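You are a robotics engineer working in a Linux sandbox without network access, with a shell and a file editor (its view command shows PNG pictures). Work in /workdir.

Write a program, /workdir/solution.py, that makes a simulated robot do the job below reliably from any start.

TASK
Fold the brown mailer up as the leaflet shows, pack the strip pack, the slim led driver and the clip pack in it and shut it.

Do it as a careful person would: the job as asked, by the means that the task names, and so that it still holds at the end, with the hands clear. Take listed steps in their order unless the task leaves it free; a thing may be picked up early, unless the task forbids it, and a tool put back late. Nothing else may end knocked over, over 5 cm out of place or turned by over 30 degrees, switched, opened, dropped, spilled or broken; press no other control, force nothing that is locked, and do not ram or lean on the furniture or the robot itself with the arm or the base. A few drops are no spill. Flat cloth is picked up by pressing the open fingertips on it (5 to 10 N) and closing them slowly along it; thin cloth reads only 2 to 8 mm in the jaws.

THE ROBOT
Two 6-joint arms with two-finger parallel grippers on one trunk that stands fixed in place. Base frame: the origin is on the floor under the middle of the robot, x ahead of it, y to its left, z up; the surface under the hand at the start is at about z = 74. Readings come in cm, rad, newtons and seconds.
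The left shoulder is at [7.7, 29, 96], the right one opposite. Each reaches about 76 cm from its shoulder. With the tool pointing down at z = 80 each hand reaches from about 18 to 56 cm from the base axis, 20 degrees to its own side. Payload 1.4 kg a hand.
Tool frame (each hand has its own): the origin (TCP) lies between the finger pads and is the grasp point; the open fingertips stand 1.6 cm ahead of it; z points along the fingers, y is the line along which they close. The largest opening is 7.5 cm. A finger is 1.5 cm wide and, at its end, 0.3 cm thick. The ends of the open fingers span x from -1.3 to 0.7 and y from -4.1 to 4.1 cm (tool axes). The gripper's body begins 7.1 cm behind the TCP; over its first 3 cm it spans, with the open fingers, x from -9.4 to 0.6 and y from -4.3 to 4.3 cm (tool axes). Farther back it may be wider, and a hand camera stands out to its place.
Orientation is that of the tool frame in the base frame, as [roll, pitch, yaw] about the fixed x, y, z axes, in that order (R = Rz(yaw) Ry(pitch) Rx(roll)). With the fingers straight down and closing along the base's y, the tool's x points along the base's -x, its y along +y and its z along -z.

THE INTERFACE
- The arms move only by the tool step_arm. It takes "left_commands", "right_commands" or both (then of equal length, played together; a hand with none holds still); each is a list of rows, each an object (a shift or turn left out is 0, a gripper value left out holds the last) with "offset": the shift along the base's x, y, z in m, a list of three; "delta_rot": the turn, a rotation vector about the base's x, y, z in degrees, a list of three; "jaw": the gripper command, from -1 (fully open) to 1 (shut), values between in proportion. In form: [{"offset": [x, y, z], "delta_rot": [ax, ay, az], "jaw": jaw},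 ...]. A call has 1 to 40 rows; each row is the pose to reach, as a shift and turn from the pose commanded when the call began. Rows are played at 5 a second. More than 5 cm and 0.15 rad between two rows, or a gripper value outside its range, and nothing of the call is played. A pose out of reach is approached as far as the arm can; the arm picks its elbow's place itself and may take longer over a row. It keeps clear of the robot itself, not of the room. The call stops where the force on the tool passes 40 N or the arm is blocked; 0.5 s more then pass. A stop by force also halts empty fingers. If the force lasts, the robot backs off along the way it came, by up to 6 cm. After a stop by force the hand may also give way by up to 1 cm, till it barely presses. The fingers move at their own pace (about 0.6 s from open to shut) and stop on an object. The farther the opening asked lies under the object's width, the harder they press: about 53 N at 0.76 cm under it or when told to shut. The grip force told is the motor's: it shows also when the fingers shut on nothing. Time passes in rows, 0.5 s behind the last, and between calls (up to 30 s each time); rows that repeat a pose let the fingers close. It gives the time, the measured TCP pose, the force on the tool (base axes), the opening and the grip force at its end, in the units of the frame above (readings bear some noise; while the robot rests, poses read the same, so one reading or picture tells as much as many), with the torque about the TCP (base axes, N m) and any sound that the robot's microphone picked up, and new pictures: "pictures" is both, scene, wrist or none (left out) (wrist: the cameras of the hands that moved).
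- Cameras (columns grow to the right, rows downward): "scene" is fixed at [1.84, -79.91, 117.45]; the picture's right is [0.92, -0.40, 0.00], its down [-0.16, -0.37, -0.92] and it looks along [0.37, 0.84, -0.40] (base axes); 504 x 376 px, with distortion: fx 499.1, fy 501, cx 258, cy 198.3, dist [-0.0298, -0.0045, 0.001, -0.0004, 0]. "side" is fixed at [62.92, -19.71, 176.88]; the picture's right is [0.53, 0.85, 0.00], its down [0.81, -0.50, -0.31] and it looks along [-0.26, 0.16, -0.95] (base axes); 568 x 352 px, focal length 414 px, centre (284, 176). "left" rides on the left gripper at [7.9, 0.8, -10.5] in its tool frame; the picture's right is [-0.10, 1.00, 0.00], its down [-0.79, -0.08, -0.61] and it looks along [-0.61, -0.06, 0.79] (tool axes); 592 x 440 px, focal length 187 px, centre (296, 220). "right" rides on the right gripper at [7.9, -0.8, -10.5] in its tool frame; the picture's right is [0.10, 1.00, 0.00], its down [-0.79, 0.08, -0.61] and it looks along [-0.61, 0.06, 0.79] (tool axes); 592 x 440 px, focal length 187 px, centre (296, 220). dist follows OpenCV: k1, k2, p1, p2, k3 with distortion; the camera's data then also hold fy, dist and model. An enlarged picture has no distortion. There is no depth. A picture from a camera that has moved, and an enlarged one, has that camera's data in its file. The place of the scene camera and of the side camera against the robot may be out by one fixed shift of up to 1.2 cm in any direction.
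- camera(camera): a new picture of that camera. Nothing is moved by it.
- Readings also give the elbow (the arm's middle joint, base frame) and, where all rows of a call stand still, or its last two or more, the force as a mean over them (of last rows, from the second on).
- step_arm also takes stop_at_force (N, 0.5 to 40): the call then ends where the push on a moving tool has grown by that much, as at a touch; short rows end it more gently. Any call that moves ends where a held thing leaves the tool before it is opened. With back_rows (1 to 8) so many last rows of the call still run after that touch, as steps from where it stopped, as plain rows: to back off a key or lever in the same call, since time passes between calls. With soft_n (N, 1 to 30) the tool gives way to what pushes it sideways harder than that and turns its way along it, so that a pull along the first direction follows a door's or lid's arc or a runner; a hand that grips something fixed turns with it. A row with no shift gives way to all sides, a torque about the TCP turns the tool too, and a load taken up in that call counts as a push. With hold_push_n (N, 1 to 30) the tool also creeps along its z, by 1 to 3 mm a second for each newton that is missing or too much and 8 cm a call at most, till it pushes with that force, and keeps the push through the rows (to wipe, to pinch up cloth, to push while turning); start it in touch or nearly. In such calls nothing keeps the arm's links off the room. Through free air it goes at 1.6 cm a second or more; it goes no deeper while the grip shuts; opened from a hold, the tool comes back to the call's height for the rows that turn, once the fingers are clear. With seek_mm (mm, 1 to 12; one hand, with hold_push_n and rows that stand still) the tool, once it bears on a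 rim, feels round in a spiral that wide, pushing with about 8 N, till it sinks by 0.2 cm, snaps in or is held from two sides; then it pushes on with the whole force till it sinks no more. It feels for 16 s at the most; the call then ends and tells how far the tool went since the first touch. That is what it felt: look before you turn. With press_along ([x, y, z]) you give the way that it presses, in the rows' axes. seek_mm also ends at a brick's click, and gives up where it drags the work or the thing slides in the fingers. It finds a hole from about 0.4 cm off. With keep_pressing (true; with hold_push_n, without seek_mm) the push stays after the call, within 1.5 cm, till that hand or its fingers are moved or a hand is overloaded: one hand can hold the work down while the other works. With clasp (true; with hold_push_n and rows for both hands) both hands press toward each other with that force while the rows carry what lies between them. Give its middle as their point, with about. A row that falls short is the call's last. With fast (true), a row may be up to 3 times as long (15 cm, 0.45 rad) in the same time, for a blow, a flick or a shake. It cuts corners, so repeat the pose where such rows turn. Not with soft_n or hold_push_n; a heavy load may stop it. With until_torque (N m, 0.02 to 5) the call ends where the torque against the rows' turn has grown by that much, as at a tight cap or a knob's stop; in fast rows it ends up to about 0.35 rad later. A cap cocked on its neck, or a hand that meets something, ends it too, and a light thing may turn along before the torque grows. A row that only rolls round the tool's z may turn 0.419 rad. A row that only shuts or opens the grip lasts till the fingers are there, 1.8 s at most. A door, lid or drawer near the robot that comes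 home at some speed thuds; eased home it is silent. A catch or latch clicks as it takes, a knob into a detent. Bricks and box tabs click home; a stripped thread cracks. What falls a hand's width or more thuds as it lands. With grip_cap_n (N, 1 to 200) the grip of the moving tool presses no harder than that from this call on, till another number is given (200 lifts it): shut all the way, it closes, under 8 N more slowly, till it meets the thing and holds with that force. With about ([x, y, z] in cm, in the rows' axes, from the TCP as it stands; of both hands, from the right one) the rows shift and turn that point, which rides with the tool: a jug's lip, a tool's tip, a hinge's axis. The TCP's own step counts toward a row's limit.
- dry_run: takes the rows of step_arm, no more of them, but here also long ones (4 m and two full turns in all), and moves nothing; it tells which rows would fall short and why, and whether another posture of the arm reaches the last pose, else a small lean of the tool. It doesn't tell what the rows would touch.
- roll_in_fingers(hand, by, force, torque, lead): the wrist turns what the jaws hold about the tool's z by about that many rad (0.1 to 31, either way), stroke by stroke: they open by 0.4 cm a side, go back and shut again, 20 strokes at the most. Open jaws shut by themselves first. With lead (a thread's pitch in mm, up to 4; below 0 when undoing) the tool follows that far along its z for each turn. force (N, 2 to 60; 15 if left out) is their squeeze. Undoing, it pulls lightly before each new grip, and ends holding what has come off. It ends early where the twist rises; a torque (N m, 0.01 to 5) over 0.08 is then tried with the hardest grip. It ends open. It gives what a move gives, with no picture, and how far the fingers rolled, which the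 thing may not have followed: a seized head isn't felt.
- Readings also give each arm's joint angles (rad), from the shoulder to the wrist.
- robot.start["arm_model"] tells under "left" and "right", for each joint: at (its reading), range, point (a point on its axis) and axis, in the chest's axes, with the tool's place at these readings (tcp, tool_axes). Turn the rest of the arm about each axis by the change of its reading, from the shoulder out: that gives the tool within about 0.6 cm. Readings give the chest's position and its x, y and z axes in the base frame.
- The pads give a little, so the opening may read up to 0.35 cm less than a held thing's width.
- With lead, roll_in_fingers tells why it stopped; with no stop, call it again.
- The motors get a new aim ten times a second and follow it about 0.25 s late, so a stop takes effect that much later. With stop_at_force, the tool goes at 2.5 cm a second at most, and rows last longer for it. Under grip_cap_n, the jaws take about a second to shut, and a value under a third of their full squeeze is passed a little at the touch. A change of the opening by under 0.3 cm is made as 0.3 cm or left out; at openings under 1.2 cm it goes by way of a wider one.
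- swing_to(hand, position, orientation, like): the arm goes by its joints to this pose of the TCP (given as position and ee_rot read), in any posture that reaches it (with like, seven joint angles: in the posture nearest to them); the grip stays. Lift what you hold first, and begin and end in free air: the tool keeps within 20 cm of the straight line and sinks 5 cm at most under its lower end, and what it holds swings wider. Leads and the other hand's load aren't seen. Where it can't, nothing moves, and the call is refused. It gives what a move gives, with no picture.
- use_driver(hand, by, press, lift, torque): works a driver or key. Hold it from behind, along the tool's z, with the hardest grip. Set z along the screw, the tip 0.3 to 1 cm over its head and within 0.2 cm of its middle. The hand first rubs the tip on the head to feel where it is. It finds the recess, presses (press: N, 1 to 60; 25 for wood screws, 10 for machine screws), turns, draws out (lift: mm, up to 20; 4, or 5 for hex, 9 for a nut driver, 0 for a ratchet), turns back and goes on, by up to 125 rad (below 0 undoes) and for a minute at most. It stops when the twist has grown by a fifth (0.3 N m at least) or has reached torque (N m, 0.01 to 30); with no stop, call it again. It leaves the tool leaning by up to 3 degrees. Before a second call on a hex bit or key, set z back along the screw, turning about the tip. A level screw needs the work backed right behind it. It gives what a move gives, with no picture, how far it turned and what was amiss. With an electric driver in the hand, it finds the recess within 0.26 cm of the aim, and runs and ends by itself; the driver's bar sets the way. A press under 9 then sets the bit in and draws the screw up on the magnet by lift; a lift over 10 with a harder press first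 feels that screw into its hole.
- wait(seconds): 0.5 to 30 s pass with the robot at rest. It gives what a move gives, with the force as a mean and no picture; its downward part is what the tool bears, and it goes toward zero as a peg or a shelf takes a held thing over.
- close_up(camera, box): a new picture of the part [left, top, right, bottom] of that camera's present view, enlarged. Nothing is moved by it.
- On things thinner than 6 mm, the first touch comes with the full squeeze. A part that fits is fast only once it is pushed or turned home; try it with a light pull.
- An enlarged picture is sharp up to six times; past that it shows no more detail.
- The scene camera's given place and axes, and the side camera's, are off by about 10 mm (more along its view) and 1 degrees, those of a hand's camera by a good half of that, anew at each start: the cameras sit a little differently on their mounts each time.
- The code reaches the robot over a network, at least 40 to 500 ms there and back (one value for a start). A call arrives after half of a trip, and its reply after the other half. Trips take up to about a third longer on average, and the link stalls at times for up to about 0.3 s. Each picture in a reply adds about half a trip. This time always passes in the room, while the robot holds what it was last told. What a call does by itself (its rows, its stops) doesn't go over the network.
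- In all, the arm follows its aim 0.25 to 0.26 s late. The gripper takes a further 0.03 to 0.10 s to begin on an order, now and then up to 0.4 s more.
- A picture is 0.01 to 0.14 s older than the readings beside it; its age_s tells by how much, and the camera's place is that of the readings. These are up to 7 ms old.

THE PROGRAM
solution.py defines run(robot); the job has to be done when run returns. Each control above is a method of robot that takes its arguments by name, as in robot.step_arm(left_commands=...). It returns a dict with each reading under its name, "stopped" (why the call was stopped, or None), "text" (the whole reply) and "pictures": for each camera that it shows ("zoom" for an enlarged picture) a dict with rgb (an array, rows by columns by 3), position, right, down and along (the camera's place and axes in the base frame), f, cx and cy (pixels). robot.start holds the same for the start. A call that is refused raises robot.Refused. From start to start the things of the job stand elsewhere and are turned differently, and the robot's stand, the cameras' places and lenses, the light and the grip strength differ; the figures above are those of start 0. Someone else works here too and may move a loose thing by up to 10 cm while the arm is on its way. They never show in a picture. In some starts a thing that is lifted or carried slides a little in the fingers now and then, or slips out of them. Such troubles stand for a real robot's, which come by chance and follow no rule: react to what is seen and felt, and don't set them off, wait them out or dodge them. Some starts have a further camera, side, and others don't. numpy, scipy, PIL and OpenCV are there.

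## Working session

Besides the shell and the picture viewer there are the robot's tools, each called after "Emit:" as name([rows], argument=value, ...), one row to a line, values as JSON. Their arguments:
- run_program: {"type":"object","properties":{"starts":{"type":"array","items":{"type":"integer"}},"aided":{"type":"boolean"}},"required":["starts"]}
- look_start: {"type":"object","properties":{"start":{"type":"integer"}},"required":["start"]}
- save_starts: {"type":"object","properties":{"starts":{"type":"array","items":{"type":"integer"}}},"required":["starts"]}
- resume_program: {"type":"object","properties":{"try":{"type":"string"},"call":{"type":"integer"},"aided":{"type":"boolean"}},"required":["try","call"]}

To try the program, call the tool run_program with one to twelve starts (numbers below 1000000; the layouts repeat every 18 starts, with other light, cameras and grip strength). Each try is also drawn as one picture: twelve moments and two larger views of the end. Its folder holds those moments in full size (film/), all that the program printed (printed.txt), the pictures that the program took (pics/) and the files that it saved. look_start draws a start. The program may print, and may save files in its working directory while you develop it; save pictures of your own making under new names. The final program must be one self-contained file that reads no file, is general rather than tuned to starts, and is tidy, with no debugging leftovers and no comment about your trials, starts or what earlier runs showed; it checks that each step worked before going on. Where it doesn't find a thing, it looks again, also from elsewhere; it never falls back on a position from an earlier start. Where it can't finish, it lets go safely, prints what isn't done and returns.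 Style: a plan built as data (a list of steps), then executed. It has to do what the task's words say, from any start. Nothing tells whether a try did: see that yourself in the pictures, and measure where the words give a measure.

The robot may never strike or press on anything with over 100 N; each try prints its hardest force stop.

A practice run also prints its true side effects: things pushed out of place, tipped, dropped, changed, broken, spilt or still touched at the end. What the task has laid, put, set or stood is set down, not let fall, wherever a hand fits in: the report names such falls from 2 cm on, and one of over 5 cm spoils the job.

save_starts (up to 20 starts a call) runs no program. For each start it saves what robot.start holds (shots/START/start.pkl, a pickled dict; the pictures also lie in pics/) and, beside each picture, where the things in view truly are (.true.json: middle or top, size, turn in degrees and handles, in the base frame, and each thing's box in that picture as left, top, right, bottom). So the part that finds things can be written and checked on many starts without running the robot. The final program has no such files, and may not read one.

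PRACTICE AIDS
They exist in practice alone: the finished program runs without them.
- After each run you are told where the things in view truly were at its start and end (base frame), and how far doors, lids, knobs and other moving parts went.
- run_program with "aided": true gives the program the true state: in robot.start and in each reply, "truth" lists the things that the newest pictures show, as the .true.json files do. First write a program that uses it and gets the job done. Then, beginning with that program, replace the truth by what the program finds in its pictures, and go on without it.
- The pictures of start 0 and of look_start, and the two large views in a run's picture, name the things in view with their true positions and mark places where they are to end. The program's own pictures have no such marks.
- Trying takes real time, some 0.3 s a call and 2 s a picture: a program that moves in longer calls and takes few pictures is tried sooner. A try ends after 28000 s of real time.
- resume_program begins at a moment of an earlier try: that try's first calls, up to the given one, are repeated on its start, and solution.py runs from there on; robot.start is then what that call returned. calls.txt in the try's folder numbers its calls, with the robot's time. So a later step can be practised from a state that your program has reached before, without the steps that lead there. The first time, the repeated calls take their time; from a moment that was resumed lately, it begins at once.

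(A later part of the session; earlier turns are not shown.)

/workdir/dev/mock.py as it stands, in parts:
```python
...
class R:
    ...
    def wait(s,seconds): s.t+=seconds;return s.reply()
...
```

```bash
cd /workdir && cat dev/harness.py; cat src/e_poses.py
```

```text
# ---- development harness: logging, truth, resume, data set
import builtins, os, pickle, sys, time, traceback, zlib


def log(*a):
    with open('log.txt', 'a') as f: builtins.print(*a, file=f)


def fmt(a, n=1): return '[' + ' '.join('%.*f' % (n, x) for x in np.ravel(a)) + ']'


def short(n): return n.replace('left ', 'L').replace('right ', 'R').replace('front ear', 'fe').replace('back ear', 'be')


def panel_name(n):
    return n[13:].replace('wall top', 'top').replace(' wall', '').replace('lid wing', 'wing').replace(' flap', '')


class H:
    n = 0; truth = {}; fresh = {}; gauge = np.eye(4); title = ''; shown = {}; looks = 0; views = []; box = None


def true_place():
    T = H.fresh
    m = H.truth.get('brown mailer')
    ref = {'front wall': (-5.9, 0), 'back wall': (5.9, 0), 'left outer wall': (0, 9.84), 'right outer wall': (0, -9.84)}
    A, Q = [], []
    if 'brown mailer' in T: A.append((0, 0)); Q.append(m['centre'][:2])
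    for k, p in ref.items():
        if 'brown mailer ' + k in T: A.append(p); Q.append(T['brown mailer ' + k]['pivot'][:2])
    if m is None or not A or (len(A) < 2 and 'brown mailer' not in T): return H.box
    A = np.array(A) @ [1, 1j]; Q = np.array(Q) @ [1, 1j]
    z = np.sum((Q - Q.mean()) * np.conj(A - A.mean())) + (20 if 'brown mailer' in T else 0) * np.exp(1j * np.radians(m['yaw'] + 90))
    a = np.angle(z); c = Q.mean() - A.mean() * np.exp(1j * a)
    if m['tilt'] > 3 and 'brown mailer back wall' in T:
        c = np.array(T['brown mailer back wall']['pivot'][:2]) @ [1, 1j] - 5.9 * np.exp(1j * a)
    H.box = flat(c.real, c.imag, np.degrees(a))
    return H.box


def true_angles():
    A = {panel_name(k): t['now'] for k, t in H.truth.items() if k.startswith('brown mailer ') and 'now' in t}
    if 'brown mailer' in H.truth: A['base'] = H.truth['brown mailer']['tilt']
    return A


def xyz(P): return [P[0, 3], P[1, 3], yaw_of(P)]


def note(reply):
    if 'truth' in reply:
        H.fresh = {t['name']: t for t in reply['truth']}
        H.truth.update(H.fresh)


def where():
    s = [f for f in traceback.extract_stack() if f.name not in (
        'where', 'h_travel', 'h_margins', 'h_look', 'move', 'move_both', 'run', '<module>', 'h_run') and 'solution' in f.filename or 'main.py' in f.filename and f.name not in ('move', 'move_both')]
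    if not s: return 'x'
    return '/'.join('%s:%d' % (f.name, f.lineno) for f in s[-2:]) if s[-1].name in ('grip', 'let_go', 'settle', 'release', 'bend', 'skim') else '%s:%d' % (s[-1].name, s[-1].lineno)


_call, _travel, _look, _view = Job.call, Job.travel, Job.look, Job.view


def h_call(job, control, **k):
    H.n += 1
    reply = _call(job, control, **k)
    note(reply)
    if control == 'camera': H.picture = reply['pictures'][k['camera']]
    odd = [l for l in reply['text'].split('\n') if l.strip() and not l.startswith(('clock', 'left_', 'right_', 'chest', 'left joints', 'right joints', 'stops so far'))]
    if odd and control not in ('camera', 'close_up'): log('   !! #%d' % H.n, control, str(odd)[:330])
    return reply


def changes():
    out = []
    A = true_angles()
    for k, v in A.items():
        if abs(v - H.shown.get(k, 0)) >= float(OPT.get("fine", 1.5)): out.append('%s=%.0f' % (short(k), v)); H.shown[k] = v
    for k in THINGS:
        if k in H.truth:
            t = H.truth[k]; p = np.r_[t['centre'], t['yaw'], t['tilt']]
            if k not in H.shown or np.abs((p - H.shown[k]) / [1, 1, 1, 10, 10]).max() > .25: out.append('%s%s' % (k[:2], fmt(p))); H.shown[k] = p
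    return ' '.join(out)


def h_margins(job, ways):
    try:
        rows = job.lay_out({h: [job.arms[h].told(f) for f in np.reshape(w, (-1, 4, 4))] for h, w in ways.items()}, 4)[0]
        for h, way in rows.items():
            a = job.arms[h]; J = np.array([a.joints(f) for f in way]); M = np.minimum(J - a.LOW, a.HIGH - J).min(0)
            trunk = min(np.linalg.norm(np.maximum(np.abs(apply(f, HULL)) - TRUNK, 0), axis=1).min() for f in way)
            with open('margins.txt', 'a') as f: builtins.print(where(), h, M.argmin() + 1, '%.3f %.1f' % (M.min(), trunk), file=f)
    except Trouble:
        with open('margins.txt', 'a') as f: builtins.print(where(), 'any', 0, '-1 9', file=f)


def h_travel(job, ways, widths=None, **k):
    h_margins(job, ways)
    try:
        return _travel(job, ways, widths, **k)
    finally:
        out = ['#%d %.0fs' % (H.n, job.reading['clock']), where()]
        for hand in ways:
            p = apply(job.at(hand), FINGER_END)
            F = job.place[:3, :3].T @ job.reading.get(hand + '_mean force', job.reading[hand + '_force']) * [1, SIDE[hand], 1]
            out += [hand[0].upper() + fmt(p), 'lag' + fmt(p - apply(job.aim(hand), FINGER_END)), 'F' + fmt(F, 0), 'w%.2f' % job.width(hand) + ('g%.0f' % job.reading[hand + '_grasp_force'] if job.width(hand) > 1.4 and job.reading[hand + '_grasp_force'] > 1 else '')]
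        if H.truth and true_place() is not None:
            e = xyz(inverse(job.place) @ H.gauge @ H.box)
            if np.abs(np.array(e) / [1, 1, 5]).max() > .25: out.append('box' + fmt(e))
            out.append(changes())
        log(*out)


def h_view(job, hand):
    view = _view(job, hand)
    p = dict(H.picture); p['rgb'] = cv2.imencode('.png', np.ascontiguousarray(p['rgb']))[1]
    H.views.append(dict(hand=hand, picture=p, pose=view.pose, hand_pose=job.true(hand), width=job.width(hand), read=job.read(hand),
                        truth=dict(H.truth), fresh=list(H.fresh), gauge=H.gauge, where=where(), n=H.n, title=H.title))
    with open('views.pkl', 'ab') as f: pickle.dump(H.views[-1], f)
    return view


def h_look(job, *a, **k):
    H.views = []; before = (job.place.copy(), dict(job.angles)); t0 = time.process_time(); spot = where()
    try:
        return _look(job, *a, **k)
    finally:
        doubts = (a[0] if a else k.get('doubts')) or {}
        out = ['  LOOK', spot, '%.1fs' % (time.process_time() - t0)]
        if H.truth and true_place() is not None:
            P, A = H.gauge @ H.box, true_angles()
            e = xyz(inverse(job.place) @ P)
            out += ['err' + fmt(e, 2)] + ['%s %.0f/%.0f' % (short(n), job.angles[n], A.get(n, np.nan)) for n in doubts]
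            with open('looks.pkl', 'ab') as f: pickle.dump(dict(where=spot, title=H.title, n=[v['n'] for v in H.views], before=before, args=(a, k), place=P, angles=A, got=(job.place, dict(job.angles))), f)
            if not OPT.get('fix'):
                if np.abs(np.array(e) / [1, 1, 6]).max() > .55 or any(n in A and abs(job.angles[n] - A[n]) > (4 if n in ('back', 'base', 'front') else 14) for n in doubts): out.append('NOTE')
            else:
                if np.abs(np.array(e) / [1, 1, 6]).max() > .45: out.append('FIXED place'); job.place = P
                for n, (_, doubt) in doubts.items():
                    if n in A and abs(job.angles[n] - A[n]) > (3 if n in ('back', 'base', 'front') else 6): out.append('FIXED ' + short(n)); job.angles[n] = A[n]
        else:
            out += [fmt(xyz(job.place))] + ['%s %.0f' % (short(n), job.angles[n]) for n in doubts]
        log(*out, getattr(job, 'quality', ''))


Job.call, Job.travel, Job.look, Job.view = h_call, h_travel, h_look, h_view


def probe(job, hand):
    v = job.view(hand); A = {**job.angles, **true_angles()}
    f = Fit([v], H.gauge @ true_place(), A, dict.fromkeys(PANELS, 0.01), 0.001, (1., .04))
    T = job.from_room(hand, f.cameras[0] @ inverse(job.arms[hand].mount)); R = job.at(hand)
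    log('   probe', hand, 'tip seen-read', fmt(apply(T, FINGER_END) - apply(R, FINGER_END), 2), 'rot', fmt(np.degrees(rotation_vector(T[:3, :3] @ R[:3, :3].T))), f.matches, round(f.support, 2))


Job.probe = probe


def state_key(r): return np.array([r['clock'], *r['left_position'], *r['right_position']])


def save(job, number):
    job.call('wait', seconds=.5)
    state = {k: v for k, v in job.__dict__.items() if k not in ('robot', 'reading', 'arms')}
    arms = {h: (a.given_mount, a.errors) for h, a in job.arms.items()}
    hs = {k: getattr(H, k) for k in ('n', 'truth', 'gauge', 'shown', 'box')}
    pickle.dump((number, PLAN[number][0] if number < len(PLAN) else '', state, arms, hs), open('/workdir/states2/%s.pkl' % '_'.join(map(str, state_key(job.reading))), 'wb'))
    log('=== call %d, %.0f s: %s' % (H.n, job.reading['clock'], PLAN[number][0] if number < len(PLAN) else 'END'))


def restore(robot):
    job = Job.__new__(Job); job.robot, job.reading = robot, robot.start
    num = lambda f: np.array([float(a) for a in f[:-4].split('_')])
    f = min(os.listdir('/workdir/states2'), key=lambda f: np.abs(num(f) - state_key(robot.start)).sum())
    if 'state' in OPT: f = [g for g in os.listdir('/workdir/states2') if g.startswith(OPT['state'])][0]
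    number, title, state, arms, hs = pickle.load(open('/workdir/states2/' + f, 'rb'))
    log('resumed', f, 'off', fmt(num(f) - state_key(robot.start), 2))
    job.__dict__.update(state); job.arms = {}
    for k, v in DEFAULTS().items(): job.__dict__.setdefault(k, v)
    for h, (m, e) in arms.items(): job.arms[h] = Arm(h, m); job.arms[h].set_errors(e)
    for k, v in hs.items(): setattr(H, k, v)
    titles = [p[0] for p in PLAN]
    return job, titles.index(OPT['at'].replace('_', ' ')) if 'at' in OPT else titles.index(title) if title in titles else number


def DEFAULTS(): return dict(packed=set(), first_hand='left')


def run(robot):
    os.makedirs('/workdir/states2', exist_ok=True)
    if robot.start['clock'] > 0: job, first = restore(robot)
    else: job, first = Job(robot), 0
    note(robot.start)
    if 'do' in OPT:
        job.aims = {h: job.read(h) for h in SIDE}
        return exec(open('/workdir/tmp/%s.py' % OPT['do']).read(), globals(), {'job': job})
    for number in range(first, len(PLAN) + 1):
        if number > first: save(job, number)
        if number == len(PLAN): break
        H.title, step, *arguments = PLAN[number]
        if H.title.replace(' ', '_') == OPT.get('until'): break
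        try:
            step(job, *arguments)
        except (Trouble, robot.Refused) as trouble:
            log('STOPPED', H.title, repr(trouble)); print('STOPPED', H.title, repr(trouble)); break
        except Exception:
            log('CRASH', traceback.format_exc()); print('CRASH', traceback.format_exc()[-600:]); break
        if number == 0:
            for h, a in job.arms.items(): log(h, 'foot', fmt(a.errors[:3]), fmt(np.degrees(a.errors[3:6])), 'joints', fmt(np.degrees(a.errors[6:12])), 'mount', fmt(a.errors[12:15], 2), fmt(np.degrees(a.errors[15:])))
            if H.truth and true_place() is not None:
                H.gauge = job.place @ inverse(H.box); log('gauge', fmt(xyz(inverse(H.box) @ job.place), 2), 'blank', fmt(xyz(H.box)))
    if H.truth: log('final', {short(k): round(v) for k, v in true_angles().items()})
# ----------------------------------------------------------------------- poses of the hands

LOOKOUT = tool([-7, 15, 21], lean(-62, 38), -U)
ASIDE = shifted(LOOKOUT, 8 * V)


def finger(which, width):
    """The end of one finger, on the side of the tool's y that is given by the sign."""
    return np.array([0.08, which * width / 2, 1.6])


def ear_panel(wall, wall_angle, ear_angle):
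    return panel(f'left {wall} ear', {wall: wall_angle, f'left {wall} ear': ear_angle})


def holder(height):
    """Shut fingers that hold the flat blank down."""
    return tool([8, 3, height], lean(-50, 18), V)


def on_ear(ear, reach, tilt=12, skew=0, width=4):
    """The lower of two open fingers at the back ear of the flat blank."""
    point = apply(ear_panel('back', 0, ear), [9.3, EAR_V + reach, -CARD / 2])
    return tool(point, lean(-90 - skew, tilt), heading(180 - skew), finger(1, width))


def low_grip(wall, ear, slant=22):
    """A grip on a back ear that is possible while its wall is low."""
    return ear_panel('back', wall, ear) @ tool([9, EAR_V + 2.1, 0], heading(-90 - slant), -U)


def high_grip(wall, ear):
    """A grip on a back ear that is possible once its wall is steep."""
    return ear_panel('back', wall, ear) @ tool([9.6, EAR_V + 2.1, 0], heading(-136), U)


def clamp(wall=90):
    """A grip on the front wall over its top edge."""
    return panel('front', {'front': wall}) @ tool([-10.1, 6, 0], heading(-33), V, TCP)


def scoop(wall, u, height, width):
    """The clamp's attitude, with its lower fingertip at a given place."""
    axes = clamp(wall)[:3, :3]
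    return pose([u, 5.2, height] - axes @ finger(-np.sign(axes[2, 1]), width), axes)


# By the ear's angle: azimuth and tilt of the fingers, azimuth of the camera, height on the wall.
EAR_SWEEP = {'back': {-30: (-90, 38, 200, 2.4), 20: (-90, 38, 215, 2.2), 60: (-88, 36, 242, 1.6),
                      100: (-65, 33, 250, 1.4), 135: (-54, 35, 258, 1.4), 165: (-41, 41, 258, 1.4)},
             'front': {-30: (-70, 34, 240, 2.2), 20: (-70, 34, 240, 2.0), 60: (-80, 32, 250, 1.6),
                       100: (-86, 27, 255, 1.4), 135: (-92, 27, 255, 1.4), 165: (-100, 25, 255, 1.4)}}


def ear_sweep(wall, wall_angle, ear):
    """Shut fingers behind an ear, and the way they push it."""
    table = EAR_SWEEP[wall]
    azimuth, tilt, camera, height = (np.interp(ear, list(table), column) for column in zip(*table.values()))
    frame = ear_panel(wall, wall_angle, ear)
    point = apply(frame, [(BASE_U + height) * (1 if wall == 'back' else -1), EAR_V + 4.5, -0.35])
    return tool(point, lean(azimuth, tilt), heading(camera)), frame[:3, 2]


def behind_lid(wall):
    """Shut fingers behind the upper corner of the lid, which stands in line with the back wall."""
    return tool(apply(panel('lid', {'back': wall}), [23.2, 7.2, -0.14]), lean(-82, 62), -U, (0.7, 0, 1.6))


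BOTH_EARS = tool([0.45, EAR_V, 1.2], lean(0, 35), -U)


def astride(height, u=-1, tilt=26):
    """The fingers on either side of a side wall."""
    return tool([u, 9.5, height], lean(0, tilt), -U)


def side_tool(point, tilt, part):
    """The fingers close along v and are tilted inward."""
    return tool(point, cos(26) * lean(-90, tilt) + sin(26) * U, -U, part)


def roller(outer, fold, tilt, width):
    """One finger on the inner wall, which is folded so far from the outer one; and the way it pushes."""
    frame = panel('left inner', {'left outer': outer, 'left top': fold / 2, 'left inner': fold / 2})
    return side_tool(apply(frame, [-1.5, INNER_V + 4, -0.2]), tilt, (0.3, -width / 2 - 0.05, 1.6)), frame[:3, 2]


def under_side(v, height):
    """Shut fingers on their way under the edge of a side."""
    return side_tool([-2.5, v, height], np.interp(v, [22, 26], [50, 36]), FINGER_END)


ROUND_SIDE = [under_side(26, 14), under_side(26, 6), roller(18, 0, 50, 0)[0]]


def roller_span(fold):
    """The tilt and width that put the roller's other finger on the upright outer wall."""
    tilt = min(50, 90 - fold / 2)
    inner = apply(roller(90, fold, tilt, 0)[0], (0.3, -0.05, 1.6))
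    return tilt, min(7.4, (10.05 - inner[1]) / cos(tilt))


def squeezer(tilt, width, height):
    """The outer finger low on the outer wall."""
    return side_tool([-1.5, 10.02, height], tilt, (0.3, width / 2, 1.6))


def lid_grip(back):
    """A grip on the upright lid and its flat wing."""
    return tool(apply(panel('lid', {'back': back}), [LID_U + 8, 6.7, 0]), lean(-90, 52), UP)


def wing_roller(back, wing, gap):
    """One finger on the wing, the other a gap behind the lid: pose, width and the way it pushes."""
    angles = {'back': back, 'left wing': wing}
    frame = panel('left wing', angles)
    point = apply(frame, [LID_U + 6.3, WING_V + 4.5, -CARD / 2 - 0.22 * max(0, cos(wing))])
    rear = apply(panel('lid', angles), [LID_U + 6.3, 0, -CARD / 2])[0] + gap
    width = max(0, rear - point[0])
    return tool(point + width / 2 * U, lean(-94, 52), UP), width, frame[:3, 2]


def tuck_sweep(back, tuck):
    """Shut fingers behind the tuck flap of the upright lid, and the way they push it."""
    frame = panel('tuck', {'back': back, 'tuck': tuck})
    part = (np.interp(tuck, [60, 120], [0.65, 0.1]), 0, 1.6)
    return tool(apply(frame, [TUCK_U + 4.6, 0, -CARD / 2]), lean(-75, 45), -U, part), frame[:3, 2]


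def cross_tool(point, tilt, slant, part):
    """The fingers close along u; they are tilted toward the lid and slanted inward."""
    return tool(point, cos(slant) * lean(0, tilt) - sin(slant) * V, V, part)


def nudger(u, height, v=0):
    """Shut fingers in the box, tilted so as to pass between the front wall and the lid."""
    tilt = np.interp(u, [-1.1, 1, 2.3, 4.4], [9, 15, 20, 26])
    return cross_tool([u, v, height], tilt, 15 - 2 * min(v, 0), FINGER_END)


PEEK = cross_tool([0, -4, 10], 12, 0, FINGER_END)


def lid_cup(lid, tuck, tilt, slack):
    """One finger on the tuck flap, the other on the lid or some slack off it: pose and width."""
    angles = {'back': 90, 'lid': lid, 'tuck': tuck}
    point, top = apply(panel('tuck', angles), [TUCK_U + 4, -3, -CARD / 2]), panel('lid', angles)
    width = (apply(top, [LID_U, 0, -CARD / 2]) - point) @ top[:3, 2] / (lean(0, tilt + 90) @ top[:3, 2]) + slack
    return cross_tool(point, tilt, np.interp(lid, [0, 40], [45, 22]), finger(-1, width)), width


def lid_press(lid, tilt, width):
    """The rear finger on the lid."""
    point = apply(panel('lid', {'back': 90, 'lid': lid}), [LID_U + 7.5, -3, -CARD / 2])
    return cross_tool(point, tilt, 22, finger(1, width))


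def backstop(gap):
    """Shut fingers behind the back wall."""
    return tool([6.04 + gap, 1.5, 4], lean(-90, 62), -U, (0.65, 0, 1.6))
```

```bash
cd /workdir && cat src/a_geometry.py; cat F; cat S; cat R
```

```text
"""Folds a roll-end mailer from its flat blank, packs three things in it and shuts it.

Lengths are in cm and angles in degrees, joint angles and rotation vectors in rad. A pose is a
4 x 4 matrix. The mailer's frame lies on the table under the middle of its floor, with u toward
the lid, v to the left and z up. Poses and forces of the hands are written in that frame as for
the left hand, and are mirrored for the right one.
"""
import re
from contextlib import suppress
from itertools import combinations_with_replacement, compress, cycle, islice, product

import cv2
import numpy as np
from scipy.optimize import least_squares
from scipy.spatial.transform import Rotation

TABLE = 74.0
TRUNK = np.array([14, 41, 86])  # the front upper corner of the slab that bears the arms
SIDE = {'left': 1, 'right': -1}
OTHER = {'left': 'right', 'right': 'left'}
U, V, UP = np.eye(3)


class Trouble(Exception):
    """A step did not work."""


# ---------------------------------------------------------------------------------- geometry

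def sin(degrees):
    return np.sin(np.radians(degrees))


def cos(degrees):
    return np.cos(np.radians(degrees))


def unit(vector):
    return np.asarray(vector, float) / np.linalg.norm(vector)


def rotation(vector):
    return cv2.Rodrigues(np.asarray(vector, float))[0]


def rotation_vector(matrix):
    return Rotation.from_matrix(matrix).as_rotvec()


def pose(position=(0, 0, 0), axes=np.eye(3)):
    result = np.eye(4)
    result[:3, :3], result[:3, 3] = axes, position
    return result


def inverse(frame):
    return pose(-frame[:3, :3].T @ frame[:3, 3], frame[:3, :3].T)


def apply(frame, points):
    return np.asarray(points, float) @ frame[:3, :3].T + frame[:3, 3]


def hinge(point, axis, degrees):
    turn = rotation(np.radians(degrees) * np.asarray(axis, float))
    return pose(point - turn @ point, turn)


def twist(six):
    return pose(six[:3], rotation(six[3:6]))


def flat(x, y, yaw, z=TABLE):
    return pose([x, y, z], rotation(np.radians(yaw) * UP))


def yaw_of(frame):
    return np.degrees(np.arctan2(frame[1, 0], frame[0, 0]))


def shifted(frame, shift):
    return pose(frame[:3, 3] + shift, frame[:3, :3])


def backed(frame, distance):
    """The pose that lies back along the fingers."""
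    return frame @ pose([0, 0, -distance])


def blend(first, last, share):
    turn = rotation(share * rotation_vector(last[:3, :3] @ first[:3, :3].T))
    return pose(first[:3, 3] + share * (last[:3, 3] - first[:3, 3]), turn @ first[:3, :3])


def mirrored(hand, frame):
    mirror = np.diag([1, SIDE[hand], 1, 1])
    return mirror @ frame @ mirror


def heading(azimuth):
    return np.array([cos(azimuth), sin(azimuth), 0])


def lean(azimuth, tilt):
    """The direction that is tilted from straight down toward an azimuth."""
    return sin(tilt) * heading(azimuth) - cos(tilt) * UP


FINGER_END = (0.08, 0, 1.6)
TCP = (0, 0, 0)
# The outer corners of a hand's camera, of its fingers' rail and of its wrist.
HULL = np.array([(x, sign * y, z) for sign in (-1, 1) for x, y, z in (
    (9.6, 2, -13.3), (9.6, 2, -10.6), (-9.4, 4.4, -6.4), (0.6, 4.4, -6.4), (-8, 4, -19), (-0.8, 4, -19))])


def hand_gap(frame, width, points):
    """The least distance between a hand that is opened so wide and the points."""
    points = apply(inverse(frame), points)
    points[:, 1] = np.abs(points[:, 1])
    blocks = [((-9.4, 0, -20), (0.6, 4.4, -6.4)), ((0, 0, -13.3), (9.6, 2, -10.6))]
    blocks += [((x, width / 2, back), (0.6, width / 2 + thick, front)) for x, thick, back, front in (
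        (-1.2, 0.4, 0.6, 1.6), (-2.7, 0.65, -1, 0.6), (-5.2, 1.8, -3.6, -1), (-9.4, 2.5, -6.4, -3.6))]
    return min(np.linalg.norm(points - np.clip(points, *block), axis=1).min(initial=9) for block in blocks)


def tool(point, along, camera_side, part=FINGER_END):
    """The tool pose that has the given part of the tool at the point."""
    z = unit(along)
    x = unit(camera_side - (camera_side @ z) * z)
    axes = np.stack([x, np.cross(z, x), z], 1)
    return pose(point - axes @ part, axes)


# -------------------------------------------------------------------------------------- arms

class Arm:
    """An arm's kinematics, with the errors that set its true poses apart from its readings."""

    LOW = np.array([-2.583, -1.535, 0.035, -1.535, 0.035, -2.059])
    HIGH = np.array([3.019, 2.059, 3.054, 1.535, 3.106, 2.059])
    SQUARE = np.array([0, 0, np.pi / 2, 0, np.pi / 2, 0])
    STIFFNESS = np.array([33000, 34000, 32000, 1500, 1400, 1050])  # N cm per rad
    # Spread of the errors: the arm's foot (6), its joints (6), its camera's mount (6).
    SPREAD = np.r_[1.5, 1, 0.6, [0.012] * 3, [0.015] * 3, [0.06] * 3, 0.6, 0.6, 0.9, [0.012] * 3]

    def __init__(self, hand, mount):
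        self.sign = sign = SIDE[hand]
        self.points = np.array([[x, 30 * sign, z] for x, z in (
            (6, 92), (8, 96), (8, 122.4), (32.5, 128.4), (39.9, 128.4), (43.43, 128.4))])
        self.axes = np.array([-sign * UP, V, V, V, sign * UP, -sign * U])
        self.stretched = tool([56.53, 30 * sign, 124], U, -UP, TCP)
        self.given_mount = mount
        self.set_errors(np.zeros(18))

    def set_errors(self, errors):
        self.errors = errors
        self.foot = pose(self.points[0]) @ twist(errors[:6]) @ pose(-self.points[0])
        self.mount = self.given_mount @ twist(errors[12:])

    def chain(self, joints):
        """The tool pose, and each joint's point and axis."""
        frame, points, axes = np.eye(4), [], []
        for point, axis, turn in zip(self.points, self.axes, joints - self.SQUARE):
            points.append(apply(frame, point))
            axes.append(frame[:3, :3] @ axis)
            frame = frame @ hinge(point, axis, np.degrees(turn))
        return frame @ self.stretched, np.array(points), np.array(axes)

    def joints(self, frame):
        """The joint angles for a tool pose, whatever their range."""
        x, z = frame[:3, 0], frame[:3, 2]
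        wrist = frame[:3, 3] - 16.63 * z - 4.4 * x - [6, 30 * self.sign, 96]
        azimuth = np.arctan2(wrist[1], wrist[0])
        out = heading(np.degrees(azimuth))
        yaw = np.arcsin(np.clip(z @ np.cross(UP, out), -1, 1))
        pitch = (np.arctan2(-z[2], z @ out) + 1.5) % (2 * np.pi) - 1.5
        reach, height = wrist @ out - 2 - 7.4 * np.cos(pitch), wrist[2] + 7.4 * np.sin(pitch)
        upper, fore, span = 26.4, np.hypot(24.5, 6), np.hypot(reach, height)
        if not 3 < span < upper + fore:
            raise Trouble('a place is out of reach')
        shoulder = np.arctan2(reach, height) - np.arccos(
            (upper ** 2 + span ** 2 - fore ** 2) / (2 * upper * span))
        elbow = np.pi + np.arctan2(6, 24.5) - np.arccos(
            (upper ** 2 + fore ** 2 - span ** 2) / (2 * upper * fore))
        unrolled = -np.sin(pitch) * out - np.cos(pitch) * UP
        roll = np.arctan2(np.cross(unrolled, x) @ z, unrolled @ x)
        return np.array([-self.sign * azimuth, shoulder, elbow, pitch - shoulder - elbow + np.pi / 2,
                         np.pi / 2 + self.sign * yaw, -self.sign * roll])

    def true_at(self, joints):
        return self.foot @ self.chain(joints + self.errors[6:12])[0]

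    def true(self, read):
        return self.true_at(self.joints(read))

    def joints_for(self, true):
        return self.joints(inverse(self.foot) @ true) - self.errors[6:12]

    def told(self, true):
        return self.chain(self.joints_for(true))[0]

    def margin(self, true):
        """How far a pose keeps the joints from their ends and the hand from the trunk; below 0 it is out of reach."""
        try:
            joints = self.joints_for(true)
        except Trouble:
            return -1.0
        off_trunk = np.linalg.norm(np.maximum(np.abs(apply(self.chain(joints)[0], HULL)) - TRUNK, 0), axis=1).min()
        return min(*(joints - self.LOW), *(self.HIGH - joints), (off_trunk - 1.5) / 10)

    def sprung(self, frame, force, part):
        """The aim at which the soft joints make a part of the tool exert a force at this pose."""
        joints = self.joints(frame)
        _, points, axes = self.chain(joints)
        torques = np.cross(axes, apply(frame, part) - points) @ force
        return self.chain(joints + torques / self.STIFFNESS)[0]

    def between(self, first, last, share):
        """A pose on the straight way; wide turns follow the joints so as to stay in their range."""
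        result = blend(first, last, share)
        if np.linalg.norm(rotation_vector(last[:3, :3] @ first[:3, :3].T)) > 0.5:
            joints = (1 - share) * self.joints(first) + share * self.joints(last)
            result[:3, :3] = self.chain(joints)[0][:3, :3]
        return result


#!/bin/bash
# ./F rundir from to [width]: log between two step titles
grep -v dry_run runs/$1/log.txt | sed 's/lag\[[-0. 1]*\] //g' | awk "/: $2/,/${3:-zzzz}/" | cut -c1-${4:-190}
#!/bin/bash
# short summary of the newest N runs (or of run numbers given after N)
if [ $# -gt 1 ]; then shift; ds=$(for r in "$@"; do ls -d /workdir/runs/$(printf %03d $r)_*/; done); else ds=$(ls -d /workdir/runs/*/ | tail -${1:-1}); fi
for d in $ds; do echo "## $d"; python3 - "$d" <<'P'
import sys,re
L=open(sys.argv[1]+'log.txt').read().split('\n');steps=[];last=None
for l in L:
    m=re.match(r'=== call (\d+), (\d+) s: (.*)',l)
    if m:
        if last: steps.append('%s@%s/%d'%(''.join(w[:3] for w in last[2].split() if w!='the'),last[0],int(m[2])-int(last[1])))
        last=m.groups()
    elif re.search('STOPPED|CRASH|FIXED|NOTE',l) or '!!' in l and not re.search('click, click|as much as was asked|left the tool|dry_run',l): print(l[:210])
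print(' '.join(steps),'| last',last)
P
done
#!/usr/bin/env python3
"""./R run...: per step, the number of calls in each try; marks steps that took more calls than usual"""
import sys,glob,re,collections,numpy as np
T=collections.defaultdict(dict)
for r in sys.argv[1:]:
    for d in sorted(glob.glob('/workdir/runs/%03d_*/log.txt'%int(r))):
        last=None;name=d.split('/')[-2]
        for l in open(d):
            m=re.match(r'=== call (\d+), (\d+) s: (.*)',l)
            if m:
                if last: T[last[2]][name]=int(m[1])-int(last[0])
                last=m.groups()
            elif re.search('STOPPED|CRASH',l): print(name,l[:200].strip())
            elif l.startswith('final'):
                A=eval(l[6:]);bad={k:v for k,v in A.items() if not (v==0 if k=='base' else 98<=v<=104 if 'wing' in k else 86<=v<=93)}
                if bad: print(name,'final odd',bad)
for t,c in T.items():
    med=np.median(list(c.values()))
    odd=['%s:%d'%(n.replace('_start','/'),v) for n,v in c.items() if v>med+max(2,0.15*med)]
    if odd: print('%-26s usual %d; '%(t,med),' '.join(odd))
```

```bash
cd /workdir && cat > solution.py <<'E'
def run(robot):
    s=robot.start
    print(s['text'][:1800])
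    for c in ('scene','left','right'):
        r=robot.camera(camera=c)
    r=robot.wait(seconds=0.5)
    print(r['text'][:1200])
    try:
        robot.close_up(camera='scene', box=[180,100,420,320])
    except Exception as e: print(e)
E
```

```text
(no output)
```

Emit:
resume_program(try="110_start333011", call=244, aided=true)

```text
start 333011: the program ran to its end; ended at 431 s after 5 calls; force stops 0; side effects: mailer left front ear is still touched; mailer left back ear is still touched; mailer right side is still touched; mailer right inner is still touched; picture: runs/111_start333011/film.png
truly, at the start (base frame, cm): brown mailer middle [44.4, -2.1, 74.1], turned -95.0 degrees; strip pack middle [66.2, -40.0, 74.8], turned -24.0 degrees; brown mailer inside top [44.8, -2.2, 74.3], turned -95.0 degrees; slim led driver middle [58.8, 32.2, 74.9], turned 102.0 degrees; clip pack middle [37.5, 28.7, 74.8], turned 4.0 degrees; brown mailer right front ear middle [34.2, -13.4, 74.1], turned to -0.0 degrees (shut 90.0, open 0.0); brown mailer right outer wall middle [43.2, -15.3, 74.1], turned to -0.0 degrees (shut 90.0, open 0.0); brown mailer front wall middle [35.2, -1.3, 74.1], turned to 0.0 degrees (shut 90.0, open 0.0); brown mailer left front ear middle [36.3, 10.7, 74.1], turned to -0.0 degrees (shut 90.0, open 0.0); brown mailer right wall top middle [42.9, -18.9, 74.1], turned to 0.0 degrees (shut 90.0, open 0.0); brown mailer right inner wall middle [42.6, -22.6, 74.1], turned to 0.0 degrees (shut 90.0, open 0.0); brown mailer left inner wall middle [46.1, 18.3, 74.1], turned to 0.0 degrees (shut 90.0, open 0.0); brown mailer left wall top middle [45.8, 14.7, 74.1], turned to 0.0 degrees (shut 90.0, open 0.0); brown mailer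 left outer wall middle [45.5, 11.0, 74.1], turned to -0.0 degrees (shut 90.0, open 0.0); brown mailer right back ear middle [52.4, -15.0, 74.1], turned to 0.0 degrees (shut 90.0, open 0.0); brown mailer left back ear middle [54.5, 9.2, 74.1], turned to 0.0 degrees (shut 90.0, open 0.0)
truly, at the end (base frame, cm): brown mailer middle [40.5, 1.7, 74.1], turned -88.0 degrees; strip pack middle [38.6, -36.3, 74.8], turned 1.0 degrees; brown mailer inside top [40.9, 1.8, 74.3], turned -88.0 degrees; slim led driver middle [40.0, 35.9, 74.9], turned 2.0 degrees; clip pack middle [39.5, 43.8, 74.8], turned 1.0 degrees; brown mailer right inner wall middle [40.7, -5.6, 78.0], turned to 47.2 degrees (shut 90.0, open 0.0); brown mailer right front ear middle [37.5, -7.8, 77.4], turned to 90.1 degrees (shut 90.0, open 0.0); brown mailer right outer wall middle [40.8, -8.1, 77.5], turned to 90.3 degrees (shut 90.0, open 0.0); brown mailer left front ear middle [37.0, 11.0, 77.4], turned to 92.3 degrees (shut 90.0, open 0.0); brown mailer left back ear middle [43.6, 11.2, 77.4], turned to 92.3 degrees (shut 90.0, open 0.0); brown mailer right wall top middle [40.8, -7.7, 80.8], turned to 99.4 degrees (shut 90.0, open 0.0); brown mailer left outer wall middle [40.2, 14.9, 74.2], turned to 0.2 degrees (shut 90.0, open 0.0); brown mailer right back ear middle [44.1, -7.6, 77.4], turned to 89.9 degrees (shut 90.0, open 0.0); brown mailer left wall top middle [40.0, 18.6, 74.2], turned to 0.0 degrees (shut 90.0, open 0.0); brown mailer front wall middle [34.6, 1.6, 77.5], turned to 89.7 degrees (shut 90.0, open 0.0); brown mailer back wall middle [46.5, 1.9, 77.5], turned to 88.9 degrees (shut 90.0, open 0.0)
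truly, parts that move: brown mailer right front ear turns from 90 (shut) to 0 (open) degrees: -0 at the start, -0 to 172 on the way, 90.1 at the end; brown mailer right outer wall turns from 90 (shut) to 0 (open) degrees: -0 at the start, -0.1 to 90.4 on the way, 90.3 at the end; brown mailer front wall turns from 90 (shut) to 0 (open) degrees: 0 at the start, 0 to 90.5 on the way, 89.7 at the end; brown mailer left front ear turns from 90 (shut) to 0 (open) degrees: -0 at the start, -0 to 172 on the way, 92.3 at the end; brown mailer right wall top turns from 90 (shut) to 0 (open) degrees: 0 at the start, 0 to 99.6 on the way, 99.4 at the end; brown mailer right inner wall turns from 90 (shut) to 0 (open) degrees: 0 at the start, 0 to 47.2 on the way, 47.2 at the end; brown mailer left inner wall turns from 90 (shut) to 0 (open) degrees: 0 at the start, 0 to 0 on the way, -0 at the end; brown mailer left wall top turns from 90 (shut) to 0 (open) degrees: 0 at the start, 0 to 0.1 on the way, 0 at the end
clock: 428.7
left_position: [39.94, 11.43, 76.26]
left_ee_rot: [3.044, 0.59, 3.091]
left_force: [-0.9, 1.5, 4.5]
left_ft_torque: [-0.16, 0.14, -0.02]
left_width: 0.23
left_grasp_force: 53.1
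left_joint angles: [0.613, 0.536, 0.0, 2.168, -0.028, 1.957, 0.499]
left_elbow: [18.69, 21.1, 118.71]
right_position: [38.65, -5.31, 77.92]
right_ee_rot: [2.911, 0.495, 3.1]
right_force: [-2.2, -1.7, 3.6]
right_ft_torque: [0.04, -0.02, -0.01]
right_width: 4.23
right_grasp_force: 0.7
right_joint angles: [0.634, 0.501, 0.0, 2.135, -0.026, 1.682, 0.586]
right_elbow: [17.81, -21.31, 119.2]
right joints allow a turn about the tool's z of: [1.396, -2.793]
chest position: [0.01, 0.0, 95.98]
chest axes: [[1.0, 0.0, 0.0001], [0.0, 1.0, 0.0], [-0.0001, 0.0, 1.0]]
clock: 430.5
left_position: [39.94, 11.43, 76.26]
left_ee_rot: [3.045, 0.59, 3.091]
left_force: [-1.0, 2.3, 5.5]
left_mean force: [-0.82, 2.18, 5.17]
left_ft_torque: [-0.24, 0.1, -0.09]
left_width: 0.23
left_grasp_force: 53.1
left_joint angles: [0.613, 0.536, 0.0, 2.168, -0.028, 1.957, 0.499]
left_elbow: [18.69, 21.1, 118.71]
right_position: [38.66, -5.3, 77.92]
right_ee_rot: [2.911, 0.495, 3.1]
right_force: [-2.5, -2.1, 3.2]
right_mean force: [-1.75, -2.23, 3.32]
right_ft_torque: [0.06, -0.02, -0.01]
right_width: 4.23
right_grasp_force: 0.7
right_joint angles: [0.634, 0.501, 0.0, 2.135, -0.026, 1.682, 0.586]
right_elbow: [17.81, -21.31, 119.2]
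chest position: [0.01, 0.0, 95.98]
chest axes: [[1.0, 0.0, 0.0001], [0.0, 1.0, 0.0], [-0.0001, 0.0, 1.0]]
```

Emit:
resume_program(try="110_start333011", call=245, aided=true)

```text
start 333011: the program ran to its end; ended at 433 s after 5 calls; force stops 1, the hardest at 40 N; side effects: mailer left front ear is still touched; mailer left back ear is still touched; mailer right side is still touched; mailer right inner is still touched; picture: runs/112_start333011/film.png
truly, at the start (base frame, cm): brown mailer middle [44.4, -2.1, 74.1], turned -95.0 degrees; strip pack middle [66.2, -40.0, 74.8], turned -24.0 degrees; brown mailer inside top [44.8, -2.2, 74.3], turned -95.0 degrees; slim led driver middle [58.8, 32.2, 74.9], turned 102.0 degrees; clip pack middle [37.5, 28.7, 74.8], turned 4.0 degrees; brown mailer right front ear middle [34.2, -13.4, 74.1], turned to -0.0 degrees (shut 90.0, open 0.0); brown mailer right outer wall middle [43.2, -15.3, 74.1], turned to -0.0 degrees (shut 90.0, open 0.0); brown mailer front wall middle [35.2, -1.3, 74.1], turned to 0.0 degrees (shut 90.0, open 0.0); brown mailer left front ear middle [36.3, 10.7, 74.1], turned to -0.0 degrees (shut 90.0, open 0.0); brown mailer right wall top middle [42.9, -18.9, 74.1], turned to 0.0 degrees (shut 90.0, open 0.0); brown mailer right inner wall middle [42.6, -22.6, 74.1], turned to 0.0 degrees (shut 90.0, open 0.0); brown mailer left inner wall middle [46.1, 18.3, 74.1], turned to 0.0 degrees (shut 90.0, open 0.0); brown mailer left wall top middle [45.8, 14.7, 74.1], turned to 0.0 degrees (shut 90.0, open 0.0); brown mailer left outer wall middle [45.5, 11.0, 74.1], turned to -0.0 degrees (shut 90.0, open 0.0); brown mailer right back ear middle [52.4, -15.0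, 74.1], turned to 0.0 degrees (shut 90.0, open 0.0); brown mailer left back ear middle [54.5, 9.2, 74.1], turned to 0.0 degrees (shut 90.0, open 0.0)
truly, at the end (base frame, cm): brown mailer middle [40.6, 1.7, 74.2], turned -88.0 degrees; strip pack middle [38.6, -36.3, 74.8], turned 1.0 degrees; brown mailer inside top [41.0, 1.7, 74.3], turned -88.0 degrees; slim led driver middle [40.0, 35.9, 74.9], turned 2.0 degrees; clip pack middle [39.5, 43.8, 74.8], turned 1.0 degrees; brown mailer right front ear middle [37.5, -7.9, 77.4], turned to 89.5 degrees (shut 90.0, open 0.0); brown mailer right outer wall middle [40.9, -8.2, 77.5], turned to 89.7 degrees (shut 90.0, open 0.0); brown mailer right inner wall middle [40.8, -7.5, 77.7], turned to 99.9 degrees (shut 90.0, open 0.0); brown mailer left front ear middle [37.0, 11.0, 77.4], turned to 91.4 degrees (shut 90.0, open 0.0); brown mailer left back ear middle [43.7, 11.2, 77.5], turned to 91.5 degrees (shut 90.0, open 0.0); brown mailer right wall top middle [40.8, -7.8, 80.9], turned to 80.4 degrees (shut 90.0, open 0.0); brown mailer left outer wall middle [40.2, 14.9, 74.2], turned to 0.6 degrees (shut 90.0, open 0.0); brown mailer left wall top middle [40.1, 18.6, 74.2], turned to -0.0 degrees (shut 90.0, open 0.0); brown mailer front wall middle [34.6, 1.5, 77.5], turned to 88.6 degrees (shut 90.0, open 0.0); brown mailer left inner wall middle [40.0, 22.2, 74.3], turned to -0.1 degrees (shut 90.0, open 0.0); brown mailer back wall middle [46.6, 1.8, 77.5], turned to 87.9 degrees (shut 90.0, open 0.0)
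truly, parts that move: brown mailer right front ear turns from 90 (shut) to 0 (open) degrees: -0 at the start, -0 to 90.4 on the way, 89.5 at the end; brown mailer right outer wall turns from 90 (shut) to 0 (open) degrees: -0 at the start, -0 to 90.3 on the way, 89.7 at the end; brown mailer front wall turns from 90 (shut) to 0 (open) degrees: 0 at the start, 0 to 89.7 on the way, 88.6 at the end; brown mailer left front ear turns from 90 (shut) to 0 (open) degrees: -0 at the start, -0 to 92.3 on the way, 91.4 at the end; brown mailer right wall top turns from 90 (shut) to 0 (open) degrees: 0 at the start, 0 to 99.4 on the way, 80.4 at the end; brown mailer right inner wall turns from 90 (shut) to 0 (open) degrees: 0 at the start, 0 to 102.5 on the way, 99.9 at the end; brown mailer left inner wall turns from 90 (shut) to 0 (open) degrees: 0 at the start, -0.1 to 0 on the way, -0.1 at the end; brown mailer left wall top turns from 90 (shut) to 0 (open) degrees: 0 at the start, 0 to 0 on the way, -0 at the end
clock: 430.8
left_position: [40.07, 11.49, 76.36]
left_ee_rot: [3.044, 0.599, 3.095]
left_force: [-1.4, 1.7, 1.2]
left_ft_torque: [-0.14, 0.1, -0.02]
left_width: 0.23
left_grasp_force: 53.1
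left_joint angles: [0.611, 0.532, 0.0, 2.171, -0.035, 1.962, 0.499]
left_elbow: [18.59, 21.2, 118.71]
right_position: [38.78, -6.73, 77.49]
right_ee_rot: [3.072, 0.495, -3.12]
right_force: [-0.6, -0.1, 3.2]
right_ft_torque: [-0.18, 0.07, -0.03]
right_width: 0.84
right_grasp_force: 53.0
right_joint angles: [0.653, 0.529, 0.0, 2.073, 0.089, 1.796, 0.562]
right_elbow: [18.21, -20.71, 118.8]
right joints allow a turn about the tool's z of: [1.396, -2.793]
chest position: [0.01, 0.0, 95.98]
chest axes: [[1.0, 0.0, 0.0001], [0.0, 1.0, 0.0], [-0.0001, 0.0, 1.0]]
stops so far: 1, the hardest at 40 N
stopped in row 6 (left hand): the force on the tool passed its limit at 40 N (the readings are from after the stop); the commanded pose is now the measured one
clock: 432.6
left_position: [40.07, 11.48, 76.36]
left_ee_rot: [3.044, 0.597, 3.095]
left_force: [-1.3, 1.8, 1.2]
left_mean force: [-1.16, 1.67, 0.97]
left_ft_torque: [-0.18, -0.02, -0.08]
left_width: 0.23
left_grasp_force: 53.1
left_joint angles: [0.611, 0.532, 0.0, 2.171, -0.035, 1.962, 0.499]
left_elbow: [18.59, 21.2, 118.71]
right_position: [38.72, -6.71, 77.46]
right_ee_rot: [3.073, 0.494, -3.117]
right_force: [-0.4, -1.3, 2.2]
right_mean force: [-0.53, -0.94, 2.59]
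right_ft_torque: [-0.03, 0.05, 0.01]
right_width: 0.93
right_grasp_force: 5.3
right_joint angles: [0.654, 0.529, 0.0, 2.073, 0.091, 1.796, 0.562]
right_elbow: [18.21, -20.71, 118.8]
chest position: [0.02, 0.0, 95.98]
chest axes: [[1.0, 0.0, 0.0], [0.0, 1.0, 0.0], [0.0, 0.0, 1.0]]
stops so far: 1, the hardest at 40 N
```

```bash
cd /workdir && ls runs/111_start333011/pics runs/112_start333011/pics; cat runs/112_start333011/printed.txt
```

```text
runs/111_start333011/pics:
286_scene.json
286_scene.png
287_left.json
287_left.png
288_right.json
288_right.png
290_zoom.json
290_zoom.png

runs/112_start333011/pics:
288_scene.json
288_scene.png
289_left.json
289_left.png
290_right.json
290_right.png
292_zoom.json
292_zoom.png
clock: 430.8
left_position: [40.07, 11.49, 76.36]
left_ee_rot: [3.044, 0.599, 3.095]
left_force: [-1.4, 1.7, 1.2]
left_ft_torque: [-0.14, 0.1, -0.02]
left_width: 0.23
left_grasp_force: 53.1
left_joint angles: [0.611, 0.532, 0.0, 2.171, -0.035, 1.962, 0.499]
left_elbow: [18.59, 21.2, 118.71]
right_position: [38.78, -6.73, 77.49]
right_ee_rot: [3.072, 0.495, -3.12]
right_force: [-0.6, -0.1, 3.2]
right_ft_torque: [-0.18, 0.07, -0.03]
right_width: 0.84
right_grasp_force: 53.0
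right_joint angles: [0.653, 0.529, 0.0, 2.073, 0.089, 1.796, 0.562]
right_elbow: [18.21, -20.71, 118.8]
right joints allow a turn about the tool's z of: [1.396, -2.793]
chest position: [0.01, 0.0, 95.98]
chest axes: [[1.0, 0.0, 0.0001], [0.0, 1.0, 0.0], [-0.0001, 0.0, 1.0]]
stops so far: 1, the hardest at 40 N
stopped in row 6 (left hand): the force on the tool passed its limit at 40 N (the readings are from after the stop); the commanded pose is now the measured one
clock: 432.6
left_position: [40.07, 11.48, 76.36]
left_ee_rot: [3.044, 0.597, 3.095]
left_force: [-1.3, 1.8, 1.2]
left_mean force: [-1.16, 1.67, 0.97]
left_ft_torque: [-0.18, -0.02, -0.08]
left_width: 0.23
left_grasp_force: 53.1
left_joint angles: [0.611, 0.532, 0.0, 2.171, -0.035, 1.962, 0.499]
left_elbow: [18.59, 21.2, 118.71]
right_position: [38.72, -6.71, 77.46]
right_ee_rot: [3.073, 0.494, -3.117]
right_force: [-0.4, -1.3, 2.2]
right_mean force: [-0.53, -0.94, 2.59]
right_ft_torque: [-0.03, 0.05, 0.01]
right_width: 0.93
right_grasp_force: 5.3
right_joint angles: [0.654, 0.529, 0.0, 2.073, 0.091, 1.796, 0.562]
right_elbow: [18.21, -20.71, 118.8]
chest position: [0.02, 0.0, 95.98]
chest axes: [[1.0, 0.0, 0.0], [0.0, 1.0, 0.0], [0.0, 0.0, 1.0]]
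stops so far: 1, the hardest at 40 N
```

View /workdir/runs/112_start333011/pics/292_zoom.png

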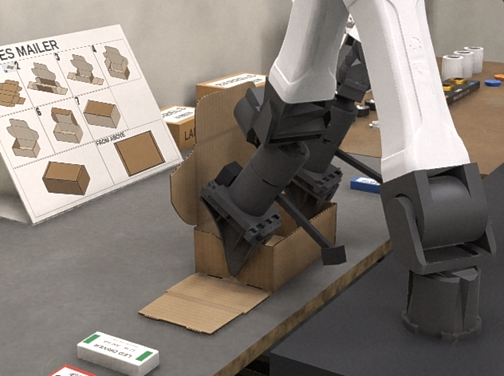

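```bash
cd /workdir && grep -H -A1 "passed its limit" runs/0[7-9]*/log.txt runs/1*/log.txt 2>/dev/null | cut -c1-260 | tail -40; grep -l "passed its limit" runs/*/printed.txt
```

```text
runs/081_start10/log.txt:   !! #186 step_arm ['stopped in row 5 (right hand): the force on the tool passed its limit at 58 N (the readings are from after the stop); the commanded pose is now the measured one']
runs/081_start10/log.txt-#186 345s roll_side:1266 R[3.7 4.9 6.4] lag[0.0 0.0 0.0] F[-1 2 8] w4.96 box[-0.5 2.8 -3.4] Rinner=90 Rbe=100 Lbe=105 Rwing=-4 lid=-10
runs/081_start10/log.txt:STOPPED lock the right side Trouble('stopped in row 5 (right hand): the force on the tool passed its limit at 58 N (the readings are from after the stop); the commanded pose is now the measured one')
runs/081_start10/log.txt-final {'Rfe': 91, 'Linner': 0, 'front': 53, 'Ltop': 0, 'Router': 91, 'Lfe': 90, 'Louter': 0, 'Rtop': 7, 'Rinner': 90, 'Rbe': 100, 'Lbe': 105, 'back': 88, 'Rwing': -4, 'Lwing': 0, 'lid': -10, 'tuck': 0, 'base': 0}
--
runs/090_start29/log.txt:   !! #182 step_arm ['stopped in row 3 (right hand): the force on the tool passed its limit at 40 N (the readings are from after the stop); the commanded pose is now the measured one']
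runs/090_start29/log.txt-#182 264s scoop_ear:1057/grip:739 R[8.2 9.8 3.2] lag[0.0 0.0 0.0] F[-6 3 12] w0.00 
runs/090_start29/log.txt:STOPPED raise the back wall Trouble('stopped in row 3 (right hand): the force on the tool passed its limit at 40 N (the readings are from after the stop); the commanded pose is now the measured one')
runs/090_start29/log.txt-final {'Rfe': 0, 'Router': 0, 'Rtop': 0, 'Rinner': 0, 'front': 0, 'Rbe': 0, 'back': 0, 'Lfe': 0, 'Louter': 0, 'Ltop': 0, 'Linner': 0, 'Lbe': 0, 'Rwing': 0, 'Lwing': 0, 'lid': 0, 'tuck': 0, 'base': 0}
--
runs/097_start48/log.txt:   !! #168 step_arm ['stopped in row 11 (left hand): the force on the tool passed its limit at 48 N (the readings are from after the stop); the commanded pose is now the measured one']
runs/097_start48/log.txt-#168 332s raise_front_wall:1180 L[-9.1 5.1 1.9] lag[0.0 0.0 0.0] F[-5 4 9] w4.99 
runs/097_start48/log.txt:STOPPED raise the front wall Trouble('stopped in row 11 (left hand): the force on the tool passed its limit at 48 N (the readings are from after the stop); the commanded pose is now the measured one')
runs/097_start48/log.txt-final {'Ltop': 0, 'Louter': 0, 'Linner': 0, 'Router': 0, 'Lbe': -3, 'front': 1, 'Rfe': 1, 'Rtop': 0, 'back': 72, 'Lfe': 0, 'Rbe': 0, 'Rinner': 0, 'Lwing': 0, 'Rwing': 0, 'lid': 0, 'tuck': 0, 'base': 8}
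--
runs/097_start50/log.txt:   !! #166 step_arm ['stopped in row 11 (left hand): the force on the tool passed its limit at 40 N (the readings are from after the stop); the commanded pose is now the measured one']
runs/097_start50/log.txt-#166 285s raise_front_wall:1180 L[-10.9 5.3 2.0] lag[0.0 0.0 0.0] F[-1 0 2] w5.01 
runs/097_start50/log.txt:STOPPED raise the front wall Trouble('stopped in row 11 (left hand): the force on the tool passed its limit at 40 N (the readings are from after the stop); the commanded pose is now the measured one')
runs/097_start50/log.txt-final {'Linner': 0, 'Ltop': 0, 'Louter': 1, 'Lfe': 1, 'Rbe': -1, 'back': 72, 'Router': 0, 'Rwing': 0, 'lid': 0, 'Lbe': -3, 'Rtop': 0, 'tuck': 0, 'Lwing': 0, 'Rinner': 0, 'front': 1, 'Rfe': 0, 'base': 7}
--
runs/098_start50/log.txt:   !! #260 step_arm ['stopped in row 2 (right hand): the force on the tool passed its limit at 45 N (the readings are from after the stop); the commanded pose is now the measured one']
runs/098_start50/log.txt-#260 460s squeeze_side:1324 R[3.6 3.6 6.1] lag[0.0 0.0 0.0] F[-4 6 11] w4.71g9 box[-0.3 3.8 1.6] Rbe=100 back=85 Rwing=1 Lbe=128
runs/098_start50/log.txt:STOPPED lock the right side Trouble('stopped in row 2 (right hand): the force on the tool passed its limit at 45 N (the readings are from after the stop); the commanded pose is now the measured one')
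runs/098_start50/log.txt-final {'Linner': 0, 'Ltop': 0, 'Louter': 0, 'Lfe': 92, 'Rbe': 100, 'back': 85, 'Router': 91, 'Rwing': 1, 'lid': 0, 'Lbe': 128, 'Rtop': 9, 'tuck': 0, 'Lwing': 0, 'Rinner': 90, 'front': 54, 'Rfe': 92, 'base': 0}
--
runs/103_start68/log.txt:   !! #141 step_arm ['stopped in row 10 (right hand): the force on the tool passed its limit at 40 N (the readings are from after the stop); the commanded pose is now the measured one']
runs/103_start68/log.txt-#141 275s scoop_ear:1084 R[8.1 14.2 2.0] lag[0.0 0.0 0.0] F[-1 0 2] w5.48 
runs/081_start10/printed.txt
runs/090_start29/printed.txt
runs/097_start48/printed.txt
runs/097_start50/printed.txt
runs/098_start50/printed.txt
runs/110_start333011/printed.txt
runs/112_start333011/printed.txt
```

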